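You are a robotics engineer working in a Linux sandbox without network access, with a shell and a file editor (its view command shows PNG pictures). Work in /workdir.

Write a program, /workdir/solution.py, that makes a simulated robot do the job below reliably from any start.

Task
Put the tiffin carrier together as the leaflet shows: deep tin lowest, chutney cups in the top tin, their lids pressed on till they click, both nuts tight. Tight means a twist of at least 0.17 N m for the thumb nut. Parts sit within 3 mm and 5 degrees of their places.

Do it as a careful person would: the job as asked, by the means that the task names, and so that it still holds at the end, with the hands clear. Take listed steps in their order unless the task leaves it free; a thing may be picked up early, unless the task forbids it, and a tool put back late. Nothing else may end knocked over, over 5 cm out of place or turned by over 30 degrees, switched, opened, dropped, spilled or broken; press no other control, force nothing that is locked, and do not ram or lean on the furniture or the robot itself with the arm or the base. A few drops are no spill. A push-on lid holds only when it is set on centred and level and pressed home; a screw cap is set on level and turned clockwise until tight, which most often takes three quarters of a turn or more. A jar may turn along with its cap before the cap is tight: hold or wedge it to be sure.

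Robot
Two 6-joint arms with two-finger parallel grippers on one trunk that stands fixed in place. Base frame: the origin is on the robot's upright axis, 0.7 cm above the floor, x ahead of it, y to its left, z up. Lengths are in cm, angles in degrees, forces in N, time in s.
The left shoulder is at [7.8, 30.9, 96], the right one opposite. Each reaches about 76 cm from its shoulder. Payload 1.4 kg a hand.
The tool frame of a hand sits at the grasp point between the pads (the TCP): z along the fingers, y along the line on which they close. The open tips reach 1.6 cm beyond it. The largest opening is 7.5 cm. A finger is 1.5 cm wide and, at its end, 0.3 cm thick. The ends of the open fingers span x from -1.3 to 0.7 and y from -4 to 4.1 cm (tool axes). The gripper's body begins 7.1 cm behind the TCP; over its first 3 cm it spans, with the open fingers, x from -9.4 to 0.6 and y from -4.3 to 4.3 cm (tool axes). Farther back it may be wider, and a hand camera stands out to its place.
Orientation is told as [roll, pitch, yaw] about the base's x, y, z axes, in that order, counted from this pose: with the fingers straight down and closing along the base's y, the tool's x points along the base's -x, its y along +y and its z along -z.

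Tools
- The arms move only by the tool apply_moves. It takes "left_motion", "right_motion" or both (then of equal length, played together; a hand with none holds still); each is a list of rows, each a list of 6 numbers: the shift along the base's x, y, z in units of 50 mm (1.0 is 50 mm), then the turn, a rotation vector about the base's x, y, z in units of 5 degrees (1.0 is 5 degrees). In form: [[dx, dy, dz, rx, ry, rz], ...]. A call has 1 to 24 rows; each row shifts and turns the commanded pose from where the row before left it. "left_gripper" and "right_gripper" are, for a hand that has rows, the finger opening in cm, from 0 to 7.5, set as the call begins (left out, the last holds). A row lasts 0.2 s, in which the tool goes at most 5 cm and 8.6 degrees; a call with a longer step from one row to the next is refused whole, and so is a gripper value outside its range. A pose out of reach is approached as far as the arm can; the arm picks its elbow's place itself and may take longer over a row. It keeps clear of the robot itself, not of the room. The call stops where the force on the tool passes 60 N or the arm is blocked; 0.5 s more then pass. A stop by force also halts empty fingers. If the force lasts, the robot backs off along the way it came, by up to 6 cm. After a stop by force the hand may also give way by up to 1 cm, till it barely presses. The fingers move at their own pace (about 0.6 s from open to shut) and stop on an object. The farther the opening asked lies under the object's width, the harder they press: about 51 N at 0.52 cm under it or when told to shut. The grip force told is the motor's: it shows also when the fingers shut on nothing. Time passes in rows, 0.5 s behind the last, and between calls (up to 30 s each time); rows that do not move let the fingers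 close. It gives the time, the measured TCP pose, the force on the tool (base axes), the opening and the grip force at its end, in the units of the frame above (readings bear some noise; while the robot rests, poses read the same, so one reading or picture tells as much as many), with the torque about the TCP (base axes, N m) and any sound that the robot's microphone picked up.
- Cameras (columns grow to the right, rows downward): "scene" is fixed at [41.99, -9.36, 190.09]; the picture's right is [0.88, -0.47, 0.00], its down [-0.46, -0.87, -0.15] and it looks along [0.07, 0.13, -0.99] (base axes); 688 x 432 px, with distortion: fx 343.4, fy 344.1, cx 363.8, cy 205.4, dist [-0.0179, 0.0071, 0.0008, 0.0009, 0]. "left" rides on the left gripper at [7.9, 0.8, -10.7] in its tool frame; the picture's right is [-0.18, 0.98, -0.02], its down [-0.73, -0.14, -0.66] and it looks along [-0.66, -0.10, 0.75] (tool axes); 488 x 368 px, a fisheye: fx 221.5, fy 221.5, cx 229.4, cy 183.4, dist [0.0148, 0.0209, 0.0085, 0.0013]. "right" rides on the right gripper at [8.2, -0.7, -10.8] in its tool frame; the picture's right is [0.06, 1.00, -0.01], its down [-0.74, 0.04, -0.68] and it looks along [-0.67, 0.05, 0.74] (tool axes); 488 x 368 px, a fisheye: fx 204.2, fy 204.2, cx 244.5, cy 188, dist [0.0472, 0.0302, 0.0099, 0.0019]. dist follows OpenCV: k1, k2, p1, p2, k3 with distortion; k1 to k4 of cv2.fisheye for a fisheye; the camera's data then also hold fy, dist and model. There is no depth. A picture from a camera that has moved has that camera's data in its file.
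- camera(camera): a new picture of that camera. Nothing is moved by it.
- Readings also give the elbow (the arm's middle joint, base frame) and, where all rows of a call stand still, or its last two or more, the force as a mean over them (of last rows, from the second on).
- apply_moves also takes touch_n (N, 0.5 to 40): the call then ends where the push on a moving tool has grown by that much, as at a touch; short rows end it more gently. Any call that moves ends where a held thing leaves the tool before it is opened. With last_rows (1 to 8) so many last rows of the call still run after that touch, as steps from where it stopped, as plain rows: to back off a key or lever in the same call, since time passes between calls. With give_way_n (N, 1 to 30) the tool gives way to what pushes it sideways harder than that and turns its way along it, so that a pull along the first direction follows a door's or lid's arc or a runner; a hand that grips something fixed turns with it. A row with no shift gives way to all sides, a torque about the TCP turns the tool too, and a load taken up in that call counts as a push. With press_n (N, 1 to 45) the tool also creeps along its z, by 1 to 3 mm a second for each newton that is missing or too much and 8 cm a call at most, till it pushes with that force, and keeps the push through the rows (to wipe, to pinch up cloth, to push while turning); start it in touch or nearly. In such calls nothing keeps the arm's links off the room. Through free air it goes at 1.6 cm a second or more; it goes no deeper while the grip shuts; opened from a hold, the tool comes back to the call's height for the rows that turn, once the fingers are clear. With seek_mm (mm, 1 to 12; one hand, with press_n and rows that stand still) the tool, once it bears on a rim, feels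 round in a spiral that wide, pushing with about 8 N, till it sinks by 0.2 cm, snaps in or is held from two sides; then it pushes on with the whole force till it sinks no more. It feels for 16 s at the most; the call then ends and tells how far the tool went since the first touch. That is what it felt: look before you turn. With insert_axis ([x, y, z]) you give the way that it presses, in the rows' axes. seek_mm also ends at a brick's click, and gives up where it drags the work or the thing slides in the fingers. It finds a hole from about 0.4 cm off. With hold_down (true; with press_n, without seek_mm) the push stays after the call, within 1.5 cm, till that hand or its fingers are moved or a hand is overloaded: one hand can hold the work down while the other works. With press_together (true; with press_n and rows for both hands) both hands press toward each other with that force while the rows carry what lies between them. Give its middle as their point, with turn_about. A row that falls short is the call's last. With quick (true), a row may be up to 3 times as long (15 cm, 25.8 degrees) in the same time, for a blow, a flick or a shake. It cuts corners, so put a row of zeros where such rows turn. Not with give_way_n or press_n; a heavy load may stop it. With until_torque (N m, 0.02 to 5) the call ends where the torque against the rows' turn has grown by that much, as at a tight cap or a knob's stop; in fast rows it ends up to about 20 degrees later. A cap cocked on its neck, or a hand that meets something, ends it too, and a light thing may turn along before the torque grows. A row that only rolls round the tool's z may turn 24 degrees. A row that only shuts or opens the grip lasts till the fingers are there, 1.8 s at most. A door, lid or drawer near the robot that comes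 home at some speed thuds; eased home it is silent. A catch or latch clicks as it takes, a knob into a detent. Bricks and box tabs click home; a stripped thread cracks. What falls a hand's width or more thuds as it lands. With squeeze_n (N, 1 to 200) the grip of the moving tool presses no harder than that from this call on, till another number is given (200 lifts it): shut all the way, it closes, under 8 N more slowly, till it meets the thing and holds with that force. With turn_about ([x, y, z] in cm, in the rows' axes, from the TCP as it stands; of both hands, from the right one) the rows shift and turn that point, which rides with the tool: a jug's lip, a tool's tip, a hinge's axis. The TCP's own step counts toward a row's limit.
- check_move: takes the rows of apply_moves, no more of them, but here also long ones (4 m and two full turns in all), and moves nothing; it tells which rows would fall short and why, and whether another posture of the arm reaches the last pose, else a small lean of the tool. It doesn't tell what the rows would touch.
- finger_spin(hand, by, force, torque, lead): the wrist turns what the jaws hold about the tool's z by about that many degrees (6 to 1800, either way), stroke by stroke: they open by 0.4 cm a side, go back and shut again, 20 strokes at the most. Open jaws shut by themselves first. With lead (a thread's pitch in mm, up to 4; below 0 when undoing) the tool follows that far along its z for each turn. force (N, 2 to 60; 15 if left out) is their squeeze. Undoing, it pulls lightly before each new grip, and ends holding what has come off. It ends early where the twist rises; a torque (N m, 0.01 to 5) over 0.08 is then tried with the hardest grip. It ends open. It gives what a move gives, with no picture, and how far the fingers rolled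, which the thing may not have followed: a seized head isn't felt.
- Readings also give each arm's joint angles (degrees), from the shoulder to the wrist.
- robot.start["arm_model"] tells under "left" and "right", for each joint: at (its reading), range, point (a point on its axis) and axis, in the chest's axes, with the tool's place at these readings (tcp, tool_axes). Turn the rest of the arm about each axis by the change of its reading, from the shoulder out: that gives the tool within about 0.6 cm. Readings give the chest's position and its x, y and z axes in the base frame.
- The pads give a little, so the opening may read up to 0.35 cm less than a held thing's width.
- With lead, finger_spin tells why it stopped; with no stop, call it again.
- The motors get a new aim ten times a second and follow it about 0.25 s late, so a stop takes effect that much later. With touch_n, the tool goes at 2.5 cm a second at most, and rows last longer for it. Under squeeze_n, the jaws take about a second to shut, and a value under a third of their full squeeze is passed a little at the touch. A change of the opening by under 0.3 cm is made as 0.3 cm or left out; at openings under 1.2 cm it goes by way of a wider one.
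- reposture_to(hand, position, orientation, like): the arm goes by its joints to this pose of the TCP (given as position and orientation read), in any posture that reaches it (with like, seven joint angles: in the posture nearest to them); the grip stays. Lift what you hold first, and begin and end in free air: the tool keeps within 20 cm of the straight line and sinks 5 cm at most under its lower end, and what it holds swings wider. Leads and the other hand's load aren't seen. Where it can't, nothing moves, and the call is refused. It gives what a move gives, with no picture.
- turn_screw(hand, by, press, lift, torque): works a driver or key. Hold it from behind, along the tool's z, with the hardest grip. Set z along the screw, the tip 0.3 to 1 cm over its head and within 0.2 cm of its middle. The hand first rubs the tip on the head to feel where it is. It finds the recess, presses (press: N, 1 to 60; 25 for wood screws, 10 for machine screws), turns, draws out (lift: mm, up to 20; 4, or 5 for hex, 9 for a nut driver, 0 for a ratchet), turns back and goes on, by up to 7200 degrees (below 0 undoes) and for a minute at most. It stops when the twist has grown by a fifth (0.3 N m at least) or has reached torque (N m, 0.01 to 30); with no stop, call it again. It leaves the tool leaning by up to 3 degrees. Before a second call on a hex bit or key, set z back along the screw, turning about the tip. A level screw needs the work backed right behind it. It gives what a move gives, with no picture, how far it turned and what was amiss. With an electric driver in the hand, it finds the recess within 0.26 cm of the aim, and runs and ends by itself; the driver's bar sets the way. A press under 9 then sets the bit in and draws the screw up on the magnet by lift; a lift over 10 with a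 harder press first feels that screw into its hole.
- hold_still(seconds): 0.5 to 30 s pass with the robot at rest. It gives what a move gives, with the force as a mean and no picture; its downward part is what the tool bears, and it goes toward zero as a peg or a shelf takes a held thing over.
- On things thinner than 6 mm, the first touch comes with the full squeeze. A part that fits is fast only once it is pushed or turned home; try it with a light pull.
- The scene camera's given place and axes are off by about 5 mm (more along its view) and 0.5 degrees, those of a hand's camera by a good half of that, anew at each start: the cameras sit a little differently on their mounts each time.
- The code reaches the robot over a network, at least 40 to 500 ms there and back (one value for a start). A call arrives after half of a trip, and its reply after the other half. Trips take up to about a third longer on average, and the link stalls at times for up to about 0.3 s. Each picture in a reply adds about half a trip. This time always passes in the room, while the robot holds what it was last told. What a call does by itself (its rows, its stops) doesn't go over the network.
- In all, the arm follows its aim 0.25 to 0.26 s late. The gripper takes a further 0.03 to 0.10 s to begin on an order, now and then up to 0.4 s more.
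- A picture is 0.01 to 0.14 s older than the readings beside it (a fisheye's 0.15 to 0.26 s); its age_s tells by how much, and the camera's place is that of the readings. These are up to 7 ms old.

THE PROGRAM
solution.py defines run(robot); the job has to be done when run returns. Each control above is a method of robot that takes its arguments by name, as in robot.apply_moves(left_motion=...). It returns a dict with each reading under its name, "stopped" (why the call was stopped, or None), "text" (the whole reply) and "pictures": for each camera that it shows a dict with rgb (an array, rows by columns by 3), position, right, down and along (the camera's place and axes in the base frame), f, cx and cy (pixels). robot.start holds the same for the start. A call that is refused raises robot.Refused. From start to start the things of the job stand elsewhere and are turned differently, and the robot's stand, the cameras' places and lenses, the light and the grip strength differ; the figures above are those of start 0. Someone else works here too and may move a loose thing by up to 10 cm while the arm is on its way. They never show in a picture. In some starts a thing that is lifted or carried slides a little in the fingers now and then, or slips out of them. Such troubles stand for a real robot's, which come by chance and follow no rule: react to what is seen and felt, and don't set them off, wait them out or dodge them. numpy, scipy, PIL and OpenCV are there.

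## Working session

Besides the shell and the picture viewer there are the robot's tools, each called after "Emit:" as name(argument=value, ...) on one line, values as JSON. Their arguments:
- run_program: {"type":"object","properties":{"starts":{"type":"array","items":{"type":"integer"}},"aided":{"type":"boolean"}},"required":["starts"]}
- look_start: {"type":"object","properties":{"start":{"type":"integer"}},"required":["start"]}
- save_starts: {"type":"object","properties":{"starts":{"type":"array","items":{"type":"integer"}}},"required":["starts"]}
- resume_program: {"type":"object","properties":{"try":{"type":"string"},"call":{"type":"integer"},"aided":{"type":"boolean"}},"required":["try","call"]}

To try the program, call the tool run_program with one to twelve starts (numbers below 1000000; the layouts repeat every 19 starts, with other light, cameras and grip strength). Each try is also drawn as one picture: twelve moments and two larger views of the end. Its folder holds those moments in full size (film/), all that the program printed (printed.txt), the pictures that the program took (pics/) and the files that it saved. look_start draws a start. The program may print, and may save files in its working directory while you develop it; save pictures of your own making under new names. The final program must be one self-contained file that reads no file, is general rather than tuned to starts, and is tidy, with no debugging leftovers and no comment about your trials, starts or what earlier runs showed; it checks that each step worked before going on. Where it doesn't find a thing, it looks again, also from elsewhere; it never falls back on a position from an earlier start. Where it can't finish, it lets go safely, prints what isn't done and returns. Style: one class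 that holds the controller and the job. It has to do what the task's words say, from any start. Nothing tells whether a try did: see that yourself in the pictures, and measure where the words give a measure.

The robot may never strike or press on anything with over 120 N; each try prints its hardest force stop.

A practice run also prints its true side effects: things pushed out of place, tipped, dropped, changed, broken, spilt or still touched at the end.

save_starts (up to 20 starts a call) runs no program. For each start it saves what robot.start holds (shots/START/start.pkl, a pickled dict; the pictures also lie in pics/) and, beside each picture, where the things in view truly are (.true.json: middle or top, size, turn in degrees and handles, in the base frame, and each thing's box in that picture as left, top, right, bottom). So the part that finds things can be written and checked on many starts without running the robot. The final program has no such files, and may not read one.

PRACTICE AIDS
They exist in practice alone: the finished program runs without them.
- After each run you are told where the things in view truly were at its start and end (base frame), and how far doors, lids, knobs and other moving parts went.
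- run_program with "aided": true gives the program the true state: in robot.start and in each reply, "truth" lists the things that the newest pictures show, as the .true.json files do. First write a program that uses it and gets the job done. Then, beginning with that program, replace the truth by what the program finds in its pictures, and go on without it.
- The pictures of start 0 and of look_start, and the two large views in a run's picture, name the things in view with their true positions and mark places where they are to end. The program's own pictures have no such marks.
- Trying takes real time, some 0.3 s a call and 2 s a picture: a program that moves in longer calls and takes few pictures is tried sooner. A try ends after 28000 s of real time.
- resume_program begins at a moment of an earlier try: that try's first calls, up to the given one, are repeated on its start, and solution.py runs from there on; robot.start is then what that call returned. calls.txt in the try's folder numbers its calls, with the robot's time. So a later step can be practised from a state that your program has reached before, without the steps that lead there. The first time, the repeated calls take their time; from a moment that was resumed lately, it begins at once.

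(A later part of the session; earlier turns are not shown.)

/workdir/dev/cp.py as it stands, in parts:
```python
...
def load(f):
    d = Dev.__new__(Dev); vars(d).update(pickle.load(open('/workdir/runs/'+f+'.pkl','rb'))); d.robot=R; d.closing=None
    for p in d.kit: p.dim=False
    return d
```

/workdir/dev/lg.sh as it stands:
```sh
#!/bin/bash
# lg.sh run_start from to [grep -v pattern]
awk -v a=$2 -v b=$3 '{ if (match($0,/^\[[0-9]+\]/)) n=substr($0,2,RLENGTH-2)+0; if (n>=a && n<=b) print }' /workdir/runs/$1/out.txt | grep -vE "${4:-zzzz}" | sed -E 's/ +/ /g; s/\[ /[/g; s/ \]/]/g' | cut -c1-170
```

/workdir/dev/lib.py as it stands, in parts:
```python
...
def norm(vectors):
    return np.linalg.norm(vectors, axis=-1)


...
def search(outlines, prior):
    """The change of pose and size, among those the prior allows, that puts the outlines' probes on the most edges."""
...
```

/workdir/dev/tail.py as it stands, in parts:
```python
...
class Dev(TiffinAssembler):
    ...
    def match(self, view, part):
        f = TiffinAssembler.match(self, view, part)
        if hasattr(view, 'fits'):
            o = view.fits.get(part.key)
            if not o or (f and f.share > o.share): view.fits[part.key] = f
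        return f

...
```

View /tmp/m.png

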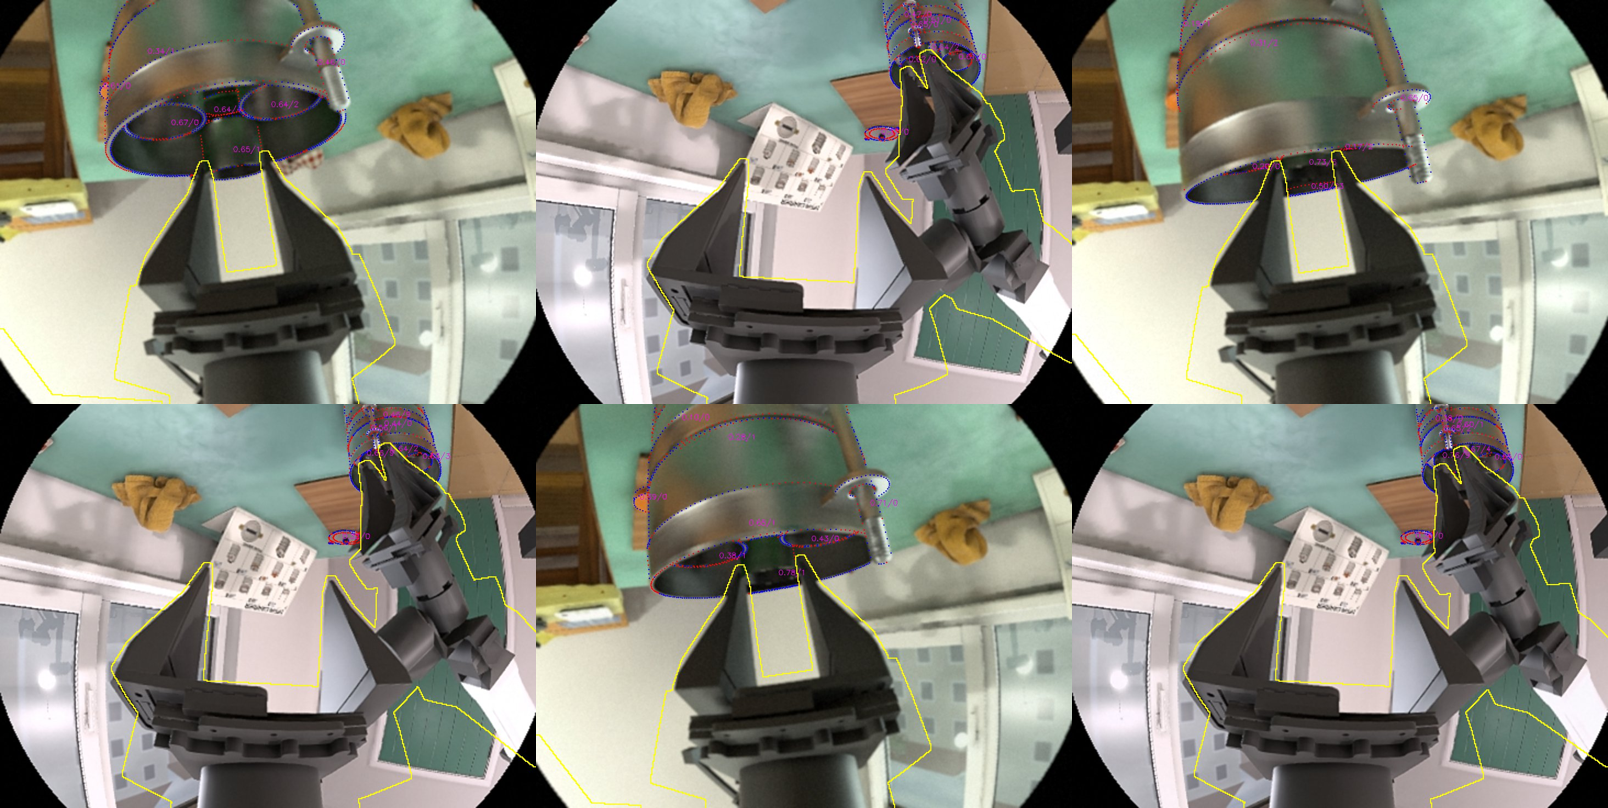

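```bash
cd /workdir/dev; bash lg.sh 033_start104 1210 1400 'follow frame|frame true|plan|shake' | head -50; cat tr.py | head -20; python3 tr.py 033_start104 "thumb nut" 1216 1260 | tail -4;  python3 tr.py 033_start104 "tiffin frame" 1400 1660 | tail -12
```

```text
[1212] lower 0.08 of 0.00 in 4 calls miss [-0.15 -0.13] lag [-0.13 0.05 -0.25]
[1213] shut 2.44 22.2
[1216] follow nut 0.61/54 0.63/54 moved [0.01 0.14 0.] [0.6 -1. -0.1] 
[1217] !! stopped in row 4 (right hand): the held thing left the tool; the commanded pose is now the measured one stopped in row 4 (right hand): the held thing left the t
Setback: stopped in row 4 (right hand): the held thing left the tool; the commanded pose is now the measured one
[1254] follow nut 0.59/178 0.60/178 moved [-0.01 0.01 -0.04] [-0. -0.1 -0.] 
[1254] discover nut [56.5 -16.96 73.84]
[1258] follow nut 0.67/69 0.69/64 moved [-0.01 -0.01 0.06] [0. -0.1 -0.] 
[1266] lower 0.11 of 0.00 in 8 calls miss [0.01 -0.03] lag [0.17 -0.04 0.39]
[1268] follow nut 0.67/77 0.68/77 moved [-0.02 -0. -0.01] [-0. 0. 0.] 
[1273] lower 0.00 of 0.00 in 5 calls miss [0.01 0.06] lag [0.01 -0.07 0.21]
[1279] lower 0.00 of 0.00 in 6 calls miss [0.08 0.09] lag [0.12 0.07 0.29]
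[1280] shut 2.44 22.8
[1283] follow nut 0.64/56 0.64/56 moved [0.02 0.11 0.] [-0.3 -0.8 0.1] 
[1288] follow nut 0.61/55 0.59/58 moved [0.03 -0.02 -0.] [-0.2 -0.2 0.1] 
[1291] lower -0.03 of 0.00 in 3 calls miss [0.21 -0.1] lag [0.1 -0.23 -0.5]
[1294] follow nut 0.60/56 0.57/58 moved [0.03 -0.01 -0.01] [-0.2 -0.1 0.1] 
[1311] lower 1.14 of 1.50 in 17 calls miss [0.21 0.28] lag [0.33 0.2 0.71]
[1312] seat error nut [0.9 -0.19] z/s 15.51
[1312] nut true [52.0, 4.5, 90.0] -169.0 1 err [-0.33 0.59 -0.18] yaw -30.3 tilt 0.9
[1312] frame true [51.2, -3.6, 81.5] -95.0 0 err [-0.27 0.65 -0.13] yaw 0.8 tilt 0.2
[1313] TIP -0.19
[1343] lower 0.11 of 0.75 in 30 calls miss [0.1 -0.02] lag [0.08 -0.14 0.54]
[1344] seat error nut [0.09 0.03] z/s 15.73
[1344] nut true [51.8, 3.7, 90.2] -170.0 0 err [-0.23 0.49 -0.15] yaw -29.3 tilt 0.2
[1344] frame true [51.2, -3.5, 81.5] -95.0 0 err [-0.27 0.55 -0.13] yaw 0.8 tilt 0.2
[1347] follow nut 0.57/57 0.54/56 moved [0. -0.01 -0.] [-0.4 -0.1 0.1] 
[1347] seat error nut [0.05 0.05] z/s 15.75
[1347] nut true [51.8, 3.7, 90.2] -170.0 0 err [-0.28 0.52 -0.13] yaw -29.3 tilt 0.7
[1347] frame true [51.2, -3.5, 81.5] -95.0 0 err [-0.27 0.55 -0.13] yaw 0.8 tilt 0.2
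[1348] lower 1.52 of 0.00 in 0 calls miss [-0.57 -0.07] lag [-0.57 -0.08 -1.59]
[1351] follow nut 0.48/57 0.49/57 0.58/57 0.57/57 moved [0.02 0. -0.01] [-0.1 -0.5 0.] 
[1358] lower 0.86 of 1.50 in 7 calls miss [0.15 0.4] lag [-0.46 0.72 -0.32]
[1359] seat error nut [0.08 -0.] z/s 15.69
[1359] nut true [51.2, 3.6, 90.2] -167.0 0 err [-0.22 0.56 -0.19] yaw -29.3 tilt 0.6
[1359] frame true [50.9, -3.6, 81.5] -93.0 0 err [-0.25 0.61 -0.12] yaw 1.0 tilt 0.2
[1360] TIP -0.00
[1392] lower -0.02 of 0.75 in 32 calls miss [0.11 0.19] lag [0.35 0.55 0.87]
[1393] seat error nut [0.29 0.35] z/s 16.04
[1393] nut true [51.3, 3.9, 90.5] -167.0 1 err [-0.27 0.56 -0.13] yaw -29.6 tilt 0.5
[1393] frame true [50.7, -3.6, 81.5] -91.0 0 err [-0.05 0.61 -0.12] yaw -1.0 tilt 0.2
[1396] follow nut 0.59/57 0.61/57 moved [0.03 -0.01 -0.01] [-0.2 -0.3 0.] 
[1396] seat error nut [0.41 0.39] z/s 16.08
[1396] nut true [51.3, 3.9, 90.5] -167.0 1 err [-0.25 0.59 -0.09] yaw -29.6 tilt 0.7
[1396] frame true [50.7, -3.6, 81.5] -91.0 0 err [-0.17 0.64 -0.12] yaw -0.5 tilt 0.2
[1398] lower 0.13 of 0.00 in 1 calls miss [0.22 0.02] lag [0.05 -0.04 -0.36]
import pickle,sys
L=pickle.load(open(f'/workdir/runs/{sys.argv[1]}/log.pkl','rb')); names=sys.argv[2].split(','); a=int(sys.argv[3]) if sys.argv[3:] else 0; b=int(sys.argv[4]) if sys.argv[4:] else 99999
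last=None
for i,(n,kw,rep) in enumerate(L):
    if n=='camera' and a<=i<=b:
        o=' | '.join('%s %s y%d t%d'%(t['name'][-6:],t['centre'],t['yaw'],t['tilt']) for t in rep['truth'] if any(k in t['name'] for k in names) and t['centre'][2]>80)
        if o!=last: print(i,o)
        last=o
1216 
1400  frame [50.7, -3.6, 81.5] y-91 t0
1450  frame [50.5, -3.5, 81.5] y-91 t0
1455  frame [50.3, -3.5, 81.5] y-89 t0
1488  frame [50.0, -3.2, 81.5] y-91 t0
1492  frame [49.9, -3.2, 81.5] y-90 t0
1524  frame [49.5, -2.9, 81.5] y-90 t0
1528  frame [49.4, -2.9, 81.5] y-89 t0
1559  frame [49.3, -2.7, 81.5] y-91 t0
1597  frame [49.1, -2.5, 81.5] y-91 t0
1632  frame [48.8, -2.4, 81.5] y-91 t0
1640  frame [54.7, -13.2, 83.6] y-18 t20
1650  frame [48.1, -14.4, 80.1] y-8 t84
```

```bash
cd /workdir/dev; cat > t72.py <<'EOF'
# nut insertions with probes
import sys,re,glob,numpy as np
def nums(s): return [float(x) for x in re.findall(r'-?\d+\.?\d*',s)]
for f in sorted(sum([glob.glob(f'/workdir/runs/{r}*') for r in sys.argv[1:]],[])):
    L=open(f+'/out.txt').read().split('\n')
    for i,l in enumerate(L):
        if 'TIP' not in l: continue
        def se(j):
            a=nums(L[j].split(']',1)[1]); n=nums(L[j+1].split('true')[1]); fr=nums(L[j+2].split('true')[1])
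            return a[0],a[1],n[2]-fr[2]
        try:
            p=se(i-3); js=[j for j in range(i,i+30) if 'seat error nut' in L[j]][:2]; sh=sum('shake' in L[j] for j in range(i,js[0]))
            a,b=se(js[0]),se(js[1]); nxt=[x for x in L[js[1]+3:js[1]+4]][0]
            print(f[-8:],l.split(']')[0],'probe x%.2f u%.2f t%.1f'%p,'| sh',sh,'felt x%.2f u%.2f'%a[:2],'drop %.2f'%(p[1]-a[1]),'| seen x%.2f u%.2f t%.1f'%b, 'RETRY '+' '.join(nxt.split()[2:3]+nxt.split()[-1:]) if 'lower' in nxt else '')
        except Exception as e: print(f[-8:],l,'?')
EOF
python3 t72.py 033
```

```text
start100 [1122 probe x0.48 u0.19 t8.4 | sh 0 felt x0.23 u0.05 drop 0.14 | seen x0.18 u-0.03 t8.2 
start100 [1375 probe x0.49 u0.25 t8.4 | sh 0 felt x0.07 u0.10 drop 0.15 | seen x0.03 u0.08 t8.2 
start103 [1283 probe x0.83 u-0.19 t8.1 | sh 3 felt x0.22 u0.13 drop -0.32 | seen x0.05 u0.14 t8.5 RETRY 1.13 -1.23]
start103 [1336 probe x0.52 u0.13 t8.5 | sh 3 felt x0.85 u0.86 drop -0.73 | seen x1.42 u0.90 t9.2 RETRY 0.01 0.08]
start103 [1389 probe x0.55 u0.31 t8.6 | sh 3 felt x0.07 u0.18 drop 0.13 | seen x0.27 u0.16 t8.5 
start103 [1637 probe x0.50 u0.33 t8.6 | sh 2 felt x0.10 u0.22 drop 0.11 | seen x0.04 u0.16 t8.5 
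start104 [1313 probe x0.90 u-0.19 t8.5 | sh 3 felt x0.09 u0.03 drop -0.22 | seen x0.05 u0.05 t8.7 RETRY 1.52 -1.59]
start104 [1360 probe x0.08 u-0.00 t8.7 | sh 3 felt x0.29 u0.35 drop -0.35 | seen x0.41 u0.39 t9.0 RETRY 0.13 -0.36]
start104 [1421 probe x0.93 u-0.13 t8.6 | sh 3 felt x0.19 u-0.02 drop -0.11 | seen x0.03 u0.05 t8.7 
start104 [1467 probe x0.06 u-0.06 t8.7 | sh 3 felt x0.32 u-0.00 drop -0.06 | seen x0.17 u0.01 t8.7 RETRY 1.65 -1.86]
start104 [1502 probe x0.08 u-0.05 t8.7 | sh 3 felt x0.53 u0.04 drop -0.09 | seen x0.09 u0.02 t8.7 RETRY 1.62 -1.84]
start104 [1539 probe x0.14 u-0.08 t8.7 | sh 3 felt x0.25 u-0.02 drop -0.06 | seen x0.15 u0.04 t8.7 
start104 [1576 probe x0.00 u0.00 t8.7 | sh 3 felt x0.25 u0.01 drop -0.01 | seen x0.04 u0.04 t8.7 RETRY 1.63 -0.03]
start104 [1612 probe x0.05 u0.03 t8.7 | sh 3 felt x0.52 u0.06 drop -0.03 | seen x0.16 u0.10 t8.7 
start105 [1369 probe x0.48 u0.29 t8.3 | sh 3 felt x0.12 u0.06 drop 0.23 | seen x0.02 u-0.02 t8.0 
start105 [1647 probe x0.39 u0.37 t8.3 | sh 3 felt x0.21 u0.04 drop 0.33 | seen x0.08 u-0.01 t8.0 
start108 [1552 probe x0.65 u0.30 t8.5 | sh 0 felt x0.28 u0.14 drop 0.16 | seen x0.08 u0.13 t8.3 
start108 [1793 probe x0.57 u0.21 t8.5 | sh 1 felt x0.04 u0.08 drop 0.13 | seen x0.03 u0.10 t8.3 
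start110 [1272 probe x0.58 u0.26 t8.5 | sh 0 felt x0.13 u0.04 drop 0.22 | seen x0.14 u0.00 t8.3 
start110 [1517 probe x0.44 u0.33 t8.5 | sh 0 felt x0.07 u0.07 drop 0.26 | seen x0.04 u0.05 t8.3 
start111 [1135 probe x1.06 u-0.09 t8.2 | sh 3 felt x0.28 u0.21 drop -0.30 | seen x0.09 u0.17 t8.5 RETRY 0.47 -0.69]
start111 [1189 probe x0.52 u0.38 t8.7 | sh 0 felt x0.23 u0.24 drop 0.14 | seen x0.12 u0.14 t8.5 
start111 [1432 probe x0.45 u0.26 t8.6 | sh 0 felt x0.05 u0.08 drop 0.18 | seen x0.07 u0.13 t8.5 
start112 [1887 probe x0.19 u-0.27 t7.9 | sh 3 felt x0.33 u0.34 drop -0.61 | seen x0.37 u0.35 t8.4 RETRY 0.11 ]
start112 [2041 probe x0.56 u0.42 t8.4 | sh 0 felt x0.21 u0.21 drop 0.21 | seen x0.17 u0.19 t8.1 
start112 [2297 probe x0.42 u0.25 t8.4 | sh 3 felt x0.02 u0.23 drop 0.02 | seen x0.30 u0.22 t8.4 RETRY 0.03 -0.16]
start112 [2349 probe x0.58 u0.23 t8.4 | sh 0 felt x0.09 u-0.01 drop 0.24 | seen x0.07 u-0.03 t8.1 
_start95 [1262 probe x0.84 u-0.05 t8.3 | sh 3 felt x0.18 u0.13 drop -0.18 | seen x0.09 u0.12 t8.6 RETRY 1.35 -1.61]
_start95 [1304 probe x0.55 u0.22 t8.8 | sh 3 felt x0.22 u0.09 drop 0.13 | seen x0.17 u0.13 t8.6 
_start95 [1587 probe x0.32 u0.25 t8.8 | sh 1 felt x0.04 u0.10 drop 0.15 | seen x0.13 u0.11 t8.6 
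```

```bash
cd /workdir/dev; cat > t73.py <<'EOF'
import pickle,glob,re,numpy as np
W={'thumb nut':2.4,'cup lid':4.1,'chutney cup':3.7}
for f in sorted(glob.glob('/workdir/runs/0*/out.txt')):
    T=open(f).read()
    if 'left the tool' not in T: continue
    try: L=pickle.load(open(f.replace('out.txt','log.pkl'),'rb'))
    except Exception: continue
    lines=T.split('\n')
    for k,l in enumerate(lines):
        m=re.match(r'\[(\d+)\] +!! stopped in row (\d+) \((\w+) hand\): the held',l)
        if not m: continue
        i=int(m[1]); h=m[3]; p=np.array(L[i][2][h+'_position'])
        kind=[re.search(r'follow (\D+)',x)[1].strip() for x in lines[:k] if 'follow' in x and 'follow frame' not in x][-1:] 
        j=max(j for j in range(i) if L[j][1].get(h+'_gripper')==0); p0=np.array(L[j][2][h+'_position']); dt=L[i][2]['time_s']-L[j][2]['time_s']
        step=[x for x in lines[:k] if 'STEP' in x][-1:]; step=step[0].split()[2] if step else '?'
        name={'cup':'chutney cup','nut':'thumb nut','handle':'tiffin handle','deep tin':'deep tiffin tin','top tin':'top tiffin tin','shallow tin':'shallow tiffin tin'}.get(kind[0],kind[0]) if kind else 'tiffin frame'
        best=None
        for n,kw,rep in L[i+8:i+45]:
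            for t in rep.get('truth') or [] if n=='camera' else []:
                if t['name']==name:
                    d=np.linalg.norm((p-t['centre'])[:2])
                    if best is None or d<best[0]-.05: best=d,t
        print(f.split('/')[-2],i,'S'+step,name,'dt %.0f'%dt,'from',p0.round(),'at',p.round(),'rows',m[2],len(L[i][1].get(h+'_motion',[])),'->',best and (best[1]['centre'],best[1]['tilt']), 'END ok' if 'put together' in T else '')
EOF
python3 t73.py; ls ../runs | grep -c start
```

```text
028_start7 2269 S13 thumb nut dt 4 from [ 51. -18.  87.] at [ 50. -19.  87.] rows 2 2 -> ([61.0, -7.4, 90.4], 0) 
028_start7 2412 S14 thumb nut dt 21 from [ 50. -18.  86.] at [ 48. -36.  93.] rows 13 24 -> ([45.0, -44.7, 75.3], 0) 
029_start42 226 S3 deep tiffin tin dt 17 from [48. 39. 80.] at [38. -3. 97.] rows 7 7 -> ([43.0, -4.5, 88.0], 0) END ok
029_start47 1948 S11 cup lid dt 7 from [ 60. -42.  75.] at [ 60. -32.  95.] rows 11 21 -> ([61.2, -37.0, 74.3], 17) END ok
030_start57 412 S5 top tiffin tin dt 6 from [67.  9. 79.] at [66. 10. 89.] rows 4 17 -> ([68.6, 13.7, 76.7], 0) END ok
030_start57 1231 S14 thumb nut dt 2 from [ 54. -44.  76.] at [ 54. -44.  78.] rows 6 8 -> ([53.8, -43.6, 74.0], 0) END ok
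032_start77 885 S9 cup lid dt 8 from [ 37. -41.  75.] at [ 46. -18.  95.] rows 16 20 -> ([45.8, -22.9, 74.9], 0) END ok
032_start78 2028 S15 thumb nut dt 394 from [44.  3. 82.] at [44.  3. 82.] rows 1 0 -> ([43.0, 1.0, 90.5], 0) END ok
032_start78 2217 S16 thumb nut dt 6 from [43.  2. 90.] at [43.  3. 90.] rows 2 3 -> ([43.9, 0.7, 90.5], 0) END ok
032_start81 124 S2 cup lid dt 12 from [ 52. -12.  87.] at [ 44. -11.  89.] rows 1 1 -> ([46.0, -19.3, 74.3], 0) 
033_start104 1217 S14 thumb nut dt 5 from [ 58. -16.  76.] at [ 57. -16.  89.] rows 4 18 -> ([56.8, -17.6, 74.7], 0) 
033_start106 274 S3 deep tiffin tin dt 5 from [55. 27. 79.] at [54. 27. 96.] rows 5 21 -> ([55.8, 27.9, 77.6], 6) 
033_start106 855 S9 cup lid dt 9 from [ 44. -40.  75.] at [46. -4. 92.] rows 23 23 -> ([46.2, -5.5, 86.1], 90) 
033_start108 417 S5 top tiffin tin dt 5 from [59. 14. 79.] at [58. 15. 91.] rows 4 18 -> ([61.5, 17.0, 76.6], 0) 
033_start108 1210 S13 tiffin handle dt 6 from [ 57. -26.  78.] at [ 52. -24.  96.] rows 7 18 -> ([48.8, -25.1, 75.0], 94) 
71
```

```bash
cd /workdir/dev; bash lg.sh 033_start112 39 140 'follow frame|frame true' | grep -vE "^\[(1[0-9][0-9]|[0-9][0-9])\] follow (deep|top|shal|tiff|hand|nut|cup [0-9])" | head -24; grep -E "Setback|shut" ../runs/033_start112/out.txt | head -8; python3 - <<'EOF'
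import pickle
L=pickle.load(open('/workdir/runs/033_start112/log.pkl','rb')); last=None
for i,(n,kw,r) in enumerate(L[:420]):
    if n=='camera':
        o=[(t['centre'],t['tilt']) for t in r['truth'] if t['name']=='cup lid' and abs(t['centre'][1]+11.4)<3]
        if o and o!=last: print(i,o); last=o
EOF
```

```text
[39] CHECKPOINT 01
[39] STEP 2 place_frame [] t=85
[39] plan cup lid 6 right cost 1.4 tilt 10 1.1s
[43] follow cup lid 0.69/62 0.73/57 moved [0.05 -0.06 -0.08] [0.1 0.3 -0.] 
[51] lower 0.06 of 0.00 in 8 calls miss [0.09 -0.01] lag [0.04 0.07 0.22]
[53] follow cup lid 0.66/75 0.76/71 moved [0.06 -0.14 -0.01] [-0.2 2.2 -0.] 
[57] lower -0.02 of 0.00 in 4 calls miss [0.02 -0.01] lag [-0.07 0.1 0.04]
[65] lower -0.47 of 0.00 in 8 calls miss [0.08 0.1] lag [0.08 0.34 1.34]
Setback: the fingers do not get down around the cup lid
[104] follow cup lid 0.75/307 moved [-0.01 0.11 -0.01] [-0.1 0.3 -0.] 
[104] follow cup lid 0.76/305 moved [0. 0.01 0.04] [-0. -0.1 0.] 
[104] follow cup lid 0.66/338 0.67/337 moved [-0.05 0.05 0.06] [0.1 0. 0.] 
[104] plan cup lid 6 right cost 1.4 tilt 10 0.2s
[108] follow cup lid 0.71/64 0.76/60 moved [0.01 -0.04 -0.02] [0.1 0.1 -0.] 
[115] lower 0.03 of 0.00 in 7 calls miss [-0.04 -0.14] lag [0.03 -0.03 0.14]
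[117] follow cup lid 0.69/74 0.72/72 moved [0.03 -0.03 -0.] [0. 0.2 -0.] 
[123] lower 0.06 of 0.00 in 6 calls miss [-0.03 0.01] lag [0.01 0.05 0.26]
[131] lower -0.48 of 0.00 in 8 calls miss [-0.06 -0.05] lag [-0.19 -0.1 1.43]
Setback: the fingers do not get down around the cup lid
Setback: the fingers do not get down around the cup lid
Setback: the fingers do not get down around the cup lid
Setback: the fingers do not get down around the cup lid
[268]   shut 4.12 10.9
Setback: the fingers do not get down around the cup lid
[399]   shut 4.01 16.2
[450]   shut 3.62 25.4
[500]   shut 0.5 54.4
6 [([43.8, -11.4, 75.6], 13)]
334 [([43.8, -11.4, 75.5], 13)]
402 [([43.9, -11.2, 77.7], 13)]
```

```bash
cd /workdir/dev; bash lg.sh 033_start112 1563 1925 'plan|discover' | grep -vE "follow (deep|top|shal|tiff|cup)" | awk '!s[$0]++' | sed -E 's/\[-?0\. -?0\. -?0\.\]//' | cut -c1-130 | head -90
```

```text
[1563] CHECKPOINT 12
[1563] STEP 13 thread ['handle'] t=2049
[1568] follow handle 0.09/188 0.12/183 0.78/195 moved [0.86 -1.3 0.33] [1. -3.9 -1.6] 
[1571] follow handle 0.68/176 0.78/181 moved [-0.05 -0.27 0.17] [-0.2 -0.8 0.2] 
[1578] lower 0.16 of 0.00 in 7 calls miss [-0.12 -0.04] lag [-0.07 -0.11 -0.1]
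[1580] follow handle 0.74/205 moved [-0.02 -0.1 -0.05] [-0. 0.5 -0.4] 
[1586] lower 0.11 of 0.00 in 6 calls miss [-0.12 0.12] lag [-0.04 0.07 -0.01]
[1594] lower 0.11 of 0.00 in 8 calls miss [0.13 -0.] lag [0.13 -0.1 0.08]
[1595] shut 1.73 53.6
[1598] follow handle 0.63/103 0.67/148 moved [-0.23 0.18 -0.] [1.1 4.3 -1.2] 
[1604] follow handle 0.43/219 0.46/230 0.43/242 0.45/218 moved [0.05 0. 0.02] [0.2 0.8 -0.5] 
[1604] follow frame 0.21/1741 0.20/1754 0.22/1685 moved  [0. 0. 0.] FAILED
Setback: the carrier is not where it was
[1608] follow handle 0.67/153 0.71/147 moved [-0.04 -0. 0.01] [0. 1.4 0.4] 
[1616] lower -1.31 of 1.50 in 8 calls miss [1.06 0.39] lag [1.13 0.19 1.11]
[1621] follow handle 0.79/145 moved [0.1 0.1 0.08] [0.3 -1.2 -0.6] 
[1658] follow frame 0.41/5966 0.42/5972 0.42/5953 moved [-0.01 -0.01 0.]  
[1658] follow handle 0.08/849 0.16/764 moved  [0. 0. 0.] FAILED
[1658] follow nut 0.65/196 0.65/193 moved [-0.01 0.03 0.02] [-0.1 -0. -0.] 
[1658] follow nut 0.58/190 0.61/188 moved [0.01 0.02 0.01]  
[1663] follow handle 0.08/198 0.25/155 0.64/205 moved [1.11 -0.21 -0.03] [0.4 -0.9 -2.7] 
[1666] follow handle 0.61/198 0.65/172 moved [-0.05 -0.08 0.05] [0.3 -0.3 0.1] 
[1673] lower 0.01 of 0.00 in 7 calls miss [0.02 0.02] lag [0.11 -0.11 0.08]
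[1675] follow handle 0.62/222 0.61/208 moved [-0.02 -0.01 -0.06] [0.4 0. 0.1] 
[1680] lower 0.19 of 0.00 in 5 calls miss [-0.06 -0.12] lag [0.14 -0.23 -0.1]
[1685] lower 0.00 of 0.00 in 5 calls miss [0. 0.03] lag [0.23 -0.15 0.14]
[1686] shut 1.24 54.1
[1689] follow handle 0.74/140 moved [0.03 0.22 -0.08] [2.1 0.7 -0.3] 
[1689] DETOUR 2.5 True 0s
[1695] follow handle 0.25/256 0.36/224 0.37/263 0.40/246 moved [-0.07 0.06 -0.06] [5.3 -0.2 0.5] 
[1695] follow frame 0.32/1589 0.35/1620 0.37/1634 moved [0.08 0.26 0.01] [0. 0. -1.6] 
[1700] lower -0.73 of 0.00 in 5 calls miss [0.4 0.43 0.44 0.44] lag [0.51 0.09 0.88]
[1703] follow handle 0.41/238 0.43/247 0.50/268 0.43/252 moved [0.06 -0.17 -0.79] [-8. 0.5 -0.8] 
[1703] follow frame 0.41/1661 0.42/1680 0.42/1678 moved [-0.03 -0.02 -0.] [0. 0. 0.6] 
[1725] shake [-0.14 -0.17 0.14]
[1728] shake [0.12 0.14 -0.]
[1734] shake [-0.29 -0.07 0.08]
[1739] lower -0.06 of 1.11 in 36 calls miss [0.12 0.29 0.19 0.28] lag [0.51 0.45 1.27]
[1743] follow frame 0.27/1656 0.28/1658 0.28/1660 moved [0.09 -0.01 0.] [-0. 0. 1.5] 
[1743] follow handle 0.47/296 0.49/294 0.49/278 moved [0.02 -0.02 0.04] [0.2 -0.2 -0.1] 
[1743] seat error handle [0.31 1.19] z/s 16.05
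[1743] handle true [46.0, -1.3, 92.5] 87.0 0 err [1.52 -0.13 -0.73] yaw -1.7 tilt 0.7
[1743] frame true [46.3, -1.9, 82.4] -94.0 0 err [1.22 0.22 -0.59] yaw 0.5 tilt 0.0
[1747] lower 0.04 of 0.00 in 3 calls miss [0.09 0.04 -0.02 0.04] lag [-0.04 -0.1 -0.07]
[1750] follow handle 0.44/295 0.42/297 0.41/292 0.42/294 moved [0.01 0. 0.02] [0.1 -0.1 0.] 
[1750] follow frame 0.37/1640 0.43/1651 0.41/1652 moved [0.07 -0.14 0.] [0. -0. -1.8] 
[1768] lower 0.95 of 1.11 in 18 calls miss [0.19 0.02 0.15 0.02] lag [0.16 -0.25 0.72]
[1772] follow frame 0.33/1616 0.29/1644 0.33/1643 moved [0.04 -0.02 0.] [-0. 0. 0.1] 
[1772] follow handle 0.45/277 0.48/286 0.45/281 moved [-0. -0.01 -0.02] [-0.2 -0. -0.] 
[1772] seat error handle [0.15 0.13] z/s 14.94
[1772] handle true [46.3, -1.8, 91.5] 86.0 1 err [1.37 -0.12 -0.77] yaw -1.6 tilt 1.1
[1772] frame true [46.3, -1.9, 82.4] -94.0 0 err [1.32 0.06 -0.58] yaw -1.2 tilt 0.0
[1779] follow frame 0.28/1590 0.29/1615 0.30/1588 moved [-0.09 0.04 0.] [-0. -0. 1.4] 
[1779] follow handle 0.33/294 0.39/293 0.44/351 0.43/357 moved [-0.35 0.68 0.23] [1.1 0.3 -0.1] 
[1779] seat error handle [0.71 0.47] z/s 15.18
[1779] handle true [46.4, -1.9, 91.5] 86.0 0 err [0.87 0.69 -0.54] yaw 0.1 tilt 1.6
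[1779] frame true [46.3, -1.9, 82.4] -94.0 0 err [1.23 0.1 -0.58] yaw 0.2 tilt 0.0
Setback: the handle does not sit right
[1816] follow frame 0.37/6027 0.37/5972 0.37/5979 moved [-0.11 -0.14 0.01] [-0. 0. -0.1] 
[1816] follow nut 0.61/197 0.62/194 moved [0.04 -0.01 0.04] [0.1 0.1 0.] 
[1816] follow nut 0.63/192 0.64/192 moved [0.03 0.01 -0.]  
[1819] follow frame 0.41/930 0.45/922 0.47/923 moved [0.35 -0.01 0.] [-0. -0. 0.4] 
[1819] follow handle 0.63/211 0.72/153 moved [0.07 -0.04 -0.17] [-0.9 -0.3 -0.4] 
[1819] seat error handle [0.19 0.1] z/s 14.92
[1819] handle true [46.4, -1.9, 91.5] 86.0 0 err [1.33 0.08 -0.8] yaw -0.7 tilt 0.6
[1819] frame true [46.3, -1.9, 82.4] -94.0 0 err [1.46 -0.07 -0.58] yaw 0.2 tilt 0.0
[1820] CHECKPOINT 13
[1820] STEP 14 start_nut ['left', 4.0] t=2406
[1824] follow nut 0.48/58 0.53/53 0.57/55 0.55/56 moved [-0.05 -0.04 -0.03] [0.1 -0.1 -0.] 
[1831] lower -0.03 of 0.00 in 7 calls miss [0.04 -0.03] lag [0.08 -0.31 0.14]
[1833] follow nut 0.50/66 0.51/62 0.53/64 0.53/64 moved [0.04 0.04 -0.]  
[1840] lower 0.21 of 0.00 in 7 calls miss [-0.04 0.02] lag [0.05 -0.32 0.09]
[1851] lower -0.17 of 0.00 in 11 calls miss [-0.04 -0.08] lag [-0.19 -0.32 1.41]
[1852] shut 2.32 26.8
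[1855] follow nut 0.54/49 0.56/47 moved [0.18 0.15 0.06] [-0.5 1.2 0.1] 
[1862] follow nut 0.30/53 0.24/58 0.22/59 0.19/58 moved [0. 0.05 -0.03] [0.2 -0. 0.1] 
[1862] follow frame 0.19/1356 0.26/1291 0.27/1424 moved [-0.47 0.56 0.] [0. -0. 0.5] 
[1863] lower 0.06 of 0.00 in 1 calls miss [0.42 -0.45] lag [0.19 -0.4 -0.75]
[1866] follow nut 0.33/39 0.32/40 0.32/42 0.15/23 moved [-0.01 0. 0.01]  
[1866] follow frame 0.38/1353 0.39/1359 0.38/1321 moved [0.09 -0.09 0.] [0. 0. -0.8] 
[1885] lower 1.14 of 1.50 in 19 calls miss [0.22 0.23] lag [0.3 -0.16 0.57]
[1886] seat error nut [0.19 -0.27] z/s 15.42
[1886] nut true [46.1, 5.5, 90.3] -40.0 1 err [1.58 -0.36 -0.83] yaw -9.1 tilt 1.3
[1886] frame true [46.3, -1.9, 82.4] -94.0 0 err [1.08 0.4 -0.59] yaw -0.1 tilt 0.0
[1887] TIP -0.27
[1899] shake [0.09 -0.14 0.04]
[1908] shake [0.1 0.11 0.07]
[1915] shake [-0.36 -0.21 0.03]
[1921] lower -0.20 of 0.75 in 34 calls miss [0.11 0.15] lag [0.28 -0.01 0.86]
[1922] seat error nut [0.33 0.34] z/s 16.06
```

```bash
cd /workdir/dev; R=../runs/033_start112; python3 mont.py /tmp/m.png 2 0.8 $R/ov_1603.jpg $R/ov_1604.jpg $R/ov_1861.jpg $R/ov_1862.jpg; cat mont.py ol.py; cat ../src/c_vision.py
```

```text
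import sys
from PIL import Image
def mont(files, out, cols=2, scale=1.5, crop=None):
    ims=[Image.open(f).convert('RGB') for f in files]
    if crop: ims=[i.crop(crop) for i in ims]
    ims=[i.resize((int(i.width*scale),int(i.height*scale)),Image.BICUBIC) for i in ims]
    w=max(i.width for i in ims);h=max(i.height for i in ims)
    W=Image.new('RGB',(w*cols,h*((len(ims)+cols-1)//cols)))
    for k,i in enumerate(ims): W.paste(i,(w*(k%cols),h*(k//cols)))
    W.save(out)
if __name__=='__main__':
    out,cols,scale=sys.argv[1],int(sys.argv[2]),float(sys.argv[3])
    a=sys.argv[4:];crop=None
    if ',' in a[0]: crop=tuple(map(int,a[0].split(',')));a=a[1:]
    mont(a,out,cols,scale,crop)
"""open-loop replay: exact replay up to call a, then the present estimator on the recorded looks up to b"""
from replay import *
import lib, numpy as np
from lib import inverse,carry,HEIGHT,norm,KIND
def start(run,a):
    f=f'/tmp/ol_{run}_{a}.pkl'
    if not os.path.exists(f):
        L,d=setup(run,a,a); L.Dev.say=lambda *a:None
        try: d.assemble()
        except Done: pass
        for x in d.arms: x.surfaces={}
        pickle.dump({k:v for k,v in vars(d).items() if k not in('robot','pending')},open(f,'wb'))
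    d=lib.Dev.__new__(lib.Dev); vars(d).update(pickle.load(open(f,'rb'))); d.robot=Replay(run,a,99999); d.save_overlays=False
    return d
def looks(d,b):
    r=d.robot
    while len(r.log)<=b:
        n,kw,rep=r.all[len(r.log)]
        if n!='camera':
            r.log.append(r.all[len(r.log)])
            for x in d.arms: d.read_arm(x,rep)
            continue
        i=len(r.log); arms=[]
        while r.all[i][0]=='camera': arms.append(getattr(d,r.all[i][1]['camera'])); i+=1
        d.rested=True; vs=d.look(arms); r.truth=[t for v in vs for t in r.all[v.i][2]['truth']]; yield vs
def err(d,p):
    c=carry(d.where(p),[0,0,HEIGHT[p.kind]*d.scale/2]); ts=[t for t in d.robot.truth if KIND.get(t['name'])==p.kind]
    return c-min(ts,key=lambda t:norm(c-t['centre']))['centre'] if ts else c*np.nan
# ---------------------------------------------------------------- pictures

def open_view(picture):
    """A picture with its lens, and the maps that the outline fits work on."""
    rgb = np.asarray(picture['rgb'])
    view = Record(rgb=rgb, fisheye=picture.get('model') == 'fisheye', dist=picture['dist'],
                  focal=np.array([picture['f'], picture['fy']]), centre=np.array([picture['cx'], picture['cy']]),
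                  smooth=cv2.GaussianBlur(rgb.astype(np.float32), (0, 0), 0.7))
    axes = np.array([picture['right'], picture['down'], picture['along']]).T
    view.given = pose(picture['position'], Rotation.from_matrix(axes).as_matrix())
    unlit = cv2.morphologyEx((rgb.max(2) < 6).astype(np.uint8), cv2.MORPH_OPEN, np.ones((5, 5)))
    glare = cv2.erode((rgb.min(2) > 240).astype(np.uint8), np.ones((7, 7)))
    view.lit = cv2.dilate(unlit, np.ones((7, 7))) + glare == 0
    view.lit[:3] = view.lit[-3:] = view.lit[:, :3] = view.lit[:, -3:] = False
    across, down = (cv2.Sobel(view.smooth, cv2.CV_32F, *order) / 8 for order in ((1, 0), (0, 1)))
    slopes = np.stack([norm(across * math.cos(a) + down * math.sin(a)) for a in np.arange(8) * math.pi / 8])
    slopes = slopes / (slopes.max(0) + 6)
    view.slopes = np.stack([cv2.GaussianBlur(layer, (0, 0), 1.0) for layer in slopes ** 3 - np.mean(slopes ** 3, 0)])
    return view


def project(view, points):
    """Pixels of points given in the camera's axes."""
    k = view.dist
    if view.fisheye:
        radius = np.hypot(points[..., 0], points[..., 1]) + 1e-9
        angle = np.arctan2(radius, points[..., 2]).clip(0, 1.6)
        square = angle ** 2
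        scale = angle * (1 + square * (k[0] + square * (k[1] + square * (k[2] + square * k[3])))) / radius
        return points[..., :2] * scale[..., None] * view.focal + view.centre
    x, y = (np.clip(points[..., axis] / np.maximum(points[..., 2], 1e-3), -3, 3) for axis in (0, 1))
    square = x * x + y * y
    scale = 1 + square * (k[0] + square * (k[1] + square * k[4]))
    return np.stack([x * scale + 2 * k[2] * x * y + k[3] * (square + 2 * x * x),
                     y * scale + 2 * k[3] * x * y + k[2] * (square + 2 * y * y)], -1) * view.focal + view.centre


def lookup(layer, pixels):
    index = np.rint(pixels).astype(int)
    return layer[index[..., 1].clip(0, layer.shape[0] - 1), index[..., 0].clip(0, layer.shape[1] - 1)]


def sample(image, pixels):
    pixels = pixels.astype(np.float32)
    return cv2.remap(image, pixels[..., 0], pixels[..., 1], cv2.INTER_LINEAR, borderMode=cv2.BORDER_REPLICATE)


def cover(view, mask, points):
    """Marks the hull of these points, given in the camera's axes."""
    points = points[points[:, 2] > -0.1 * norm(points)]
    if len(points) > 2:
        cv2.fillConvexPoly(mask, cv2.convexHull(np.rint(project(view, points)).astype(np.int32)), 1)


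def bundle(edges):
    """Edges as arrays over all their points. The ends are the points out at the rods, which tell a part's yaw."""
    points, tangents, signs, trust = zip(*edges)
    curves = np.repeat(np.arange(len(edges)), [len(curve) for curve in points])
    points = np.vstack(points)
    return Record(points=points, tangents=np.vstack(tangents), curves=curves, signs=np.array(signs)[curves],
                  trust=np.array(trust)[curves], ends=norm(points[:, :2]) > 6.05)


def subset(edges, keep):
    return Record(**{name: values[keep] for name, values in vars(edges).items()})


def trace(view, frame, scale, edges):
    """Pixels and normals of an outline, and how the pixels move with the part's twist and size."""
    points = carry(frame, scale * edges.points)
    pixels = project(view, points)
    by_shift = np.stack([project(view, points + 0.01 * axis) - pixels for axis in frame[:3, :3].T], -1) / 0.01
    lever = edges.points[:, None]
    motion = np.concatenate([by_shift, np.cross(scale * lever, by_shift), np.sum(by_shift * lever, -1)[..., None]], -1)
    return pixels, unit(np.einsum('nij,nj->ni', by_shift, edges.tangents))[:, ::-1] * [1, -1], motion


def nearest_edges(view, pixels, normals, signs, reach):
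    """For each outline point, how far along its normal the picture has an edge, and how clear that is."""
    steps = np.arange(-reach - 1, reach + 1.01, 0.5)
    across = pixels[:, None] + steps[:, None] * normals[:, None]
    along = normals[:, None, ::-1] * [1, -1]
    before, middle, after = (sample(view.smooth, across + side * along) for side in (-1, 0, 1))
    profile = (before + middle + after) / 3
    rise = (profile[:, 3:-1] - profile[:, 1:-3]) / 1.7
    slope = norm(rise) * np.where(rise.sum(-1) * signs[:, None] >= 0, 1, 0.35)
    peaks = np.zeros_like(slope)
    peaks[:, 1:-1] = slope[:, 1:-1] * (slope[:, 1:-1] >= slope[:, :-2]) * (slope[:, 1:-1] > slope[:, 2:])
    peaks *= peaks > 0.55 * norm(after - before)[:, 2:-2]
    steps = steps[2:-2]
    best = np.argmax(np.sqrt(peaks) * np.exp(-(steps / reach) ** 2), 1).clip(1, len(steps) - 2)
    rows = np.arange(len(best))
    left, top, right = (slope[rows, best + side] for side in (-1, 0, 1))
    offset = steps[best] + 0.5 * np.clip(0.5 * (left - right) / np.minimum(left - 2 * top + right, -1e-6), -1, 1)
    return offset, np.clip((peaks[rows, best] - 3) / 9, 0, 1) * lookup(view.clear, pixels)


def probes(view, pixels, normals, motion, edges, count):
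    """Some points of a traced outline, chosen by how far its edges are trusted, with the map to look them up in."""
    weights = np.cumsum(edges.trust * (1 + 2 * edges.ends))
    some = np.searchsorted(weights, np.linspace(0.004, 0.996, min(len(pixels), count)) * weights[-1])
    layers = np.rint(np.arctan2(normals[some, 1], normals[some, 0]) / (math.pi / 8)).astype(int) % 8
    return Record(slopes=view.slopes, clear=view.clear, pixels=pixels[some], motion=motion[some], layers=layers)


def edge_hits(probed, changes):
    """For each change of pose and size, how well an outline's probes lie on edges."""
    moved = probed.pixels + (changes @ probed.motion.reshape(-1, 7).T[:changes.shape[1]]).reshape(len(changes), -1, 2)
    x, y = (np.rint(moved[..., axis]).astype(int).clip(0, probed.clear.shape[1 - axis] - 1) for axis in (0, 1))
    return np.sum(probed.slopes[probed.layers, y, x] * probed.clear[y, x], 1)


def search(outlines, prior):
    """The change of pose and size, among those the prior allows, that puts the outlines' probes on the most edges."""
    def score(changes):
        return sum(edge_hits(each, changes) for each in outlines) / len(motion)

    values, vectors = np.linalg.eigh(prior)
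    root = vectors * np.sqrt(values.clip(0))
    motion = np.vstack([each.motion for each in outlines]) @ root
    sizes, axes = np.linalg.eigh(np.einsum('nij,nik->jk', motion, motion) / len(motion))
    sizes = np.sqrt(sizes.clip(1e-9))
    if sizes.max() < 1.2:
        return np.zeros(len(prior))
    random, guesses = np.random.default_rng(0), np.zeros((1, len(prior)))
    spread = 1.3 * (sizes > 0.5)
    for count, width in ((int(np.clip(40 * sizes[-1] * sizes[-2], 1000, 8000)), 2.0), (2000, 1.0), (1000, 0.5), (500, 0)):
        guesses = np.resize(guesses, (count, len(prior))) + spread * random.normal(size=(count, len(prior))) @ axes.T
        guesses = guesses[np.argsort(0.002 * np.sum(guesses ** 2, 1) - score(guesses @ root.T))[:count // 100]]
        spread = np.minimum(0.5, width / sizes) * (sizes > 0.5)
    return root @ guesses[0]


def fit(view, frame, scale, visible, prior):
    """Fits an outline to the picture. `visible` gives the edges to be seen after a change; `prior` is the
    covariance of the part's twist against the camera and of its size. Returns the change found, the
    picture's information on it, and the share of the outline that the picture bears out."""
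    change, moved = np.zeros(7), math.inf
    for searches in range(3):
        edges = visible(change)
        if len(edges.points) < 12:
            return None
        if moved > 6 and searches < 2:
            pixels, normals, motion = trace(view, frame @ nudge(change), scale + change[6], edges)
            better = search([probes(view, pixels - motion @ change, normals, motion, edges, 120)], prior)
            change, moved = better, norm(motion @ (better - change)).mean()
        else:
            break
    member = np.eye(edges.curves.max() + 1)[edges.curves]
    # A whole edge may seem displaced by glare or by an error of the model.
    slack = 0.3 ** 2 + (0.025 * view.focal[0] / norm(frame[:3, 3])) ** 2
    used = np.ones(len(member))
    for reach in (3.5, 2.5, 2.0, 2.0):
        pixels, normals, motion = trace(view, frame @ nudge(change), scale + change[6], edges)
        offset, clarity = nearest_edges(view, pixels, normals, edges.signs, reach)
        slope = np.einsum('ni,nij->nj', normals, motion)
        target, miss = offset + slope @ change, offset
        for width in np.linspace(reach, reach / 3, 4):
            weight = used * clarity / (1 + (miss / width) ** 2) ** 2 / 0.6 ** 2
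            weighted = slope.T * weight
            shared, total = weighted @ member, weight @ member + 1 / slack
            information = weighted @ slope - shared / total @ shared.T
            evidence = weighted @ target - shared / total @ (weight * target @ member)
            change = prior @ np.linalg.solve(np.eye(7) + information @ prior, evidence)
            miss = target - slope @ change
            miss -= 0.5 * member @ (weight * miss @ member / total)
        agreement = clarity * np.exp(-0.5 * (miss / 0.8) ** 2)
        if reach == 2.0:
            used = (agreement @ member / (member.sum(0) + 1) > 0.22)[edges.curves]
            used &= ~edges.ends | (agreement @ edges.ends > 0.35 * edges.ends.sum())
    weights = edges.trust * (1 + edges.ends)
    return Record(change=change, information=information, evidence=evidence, weight=weights.sum(),
                  share=agreement @ weights / weights.sum(), pixels=pixels, agreement=agreement, edges=edges,
                  surprise=change @ np.linalg.solve(np.eye(7) + information @ prior, evidence))
```

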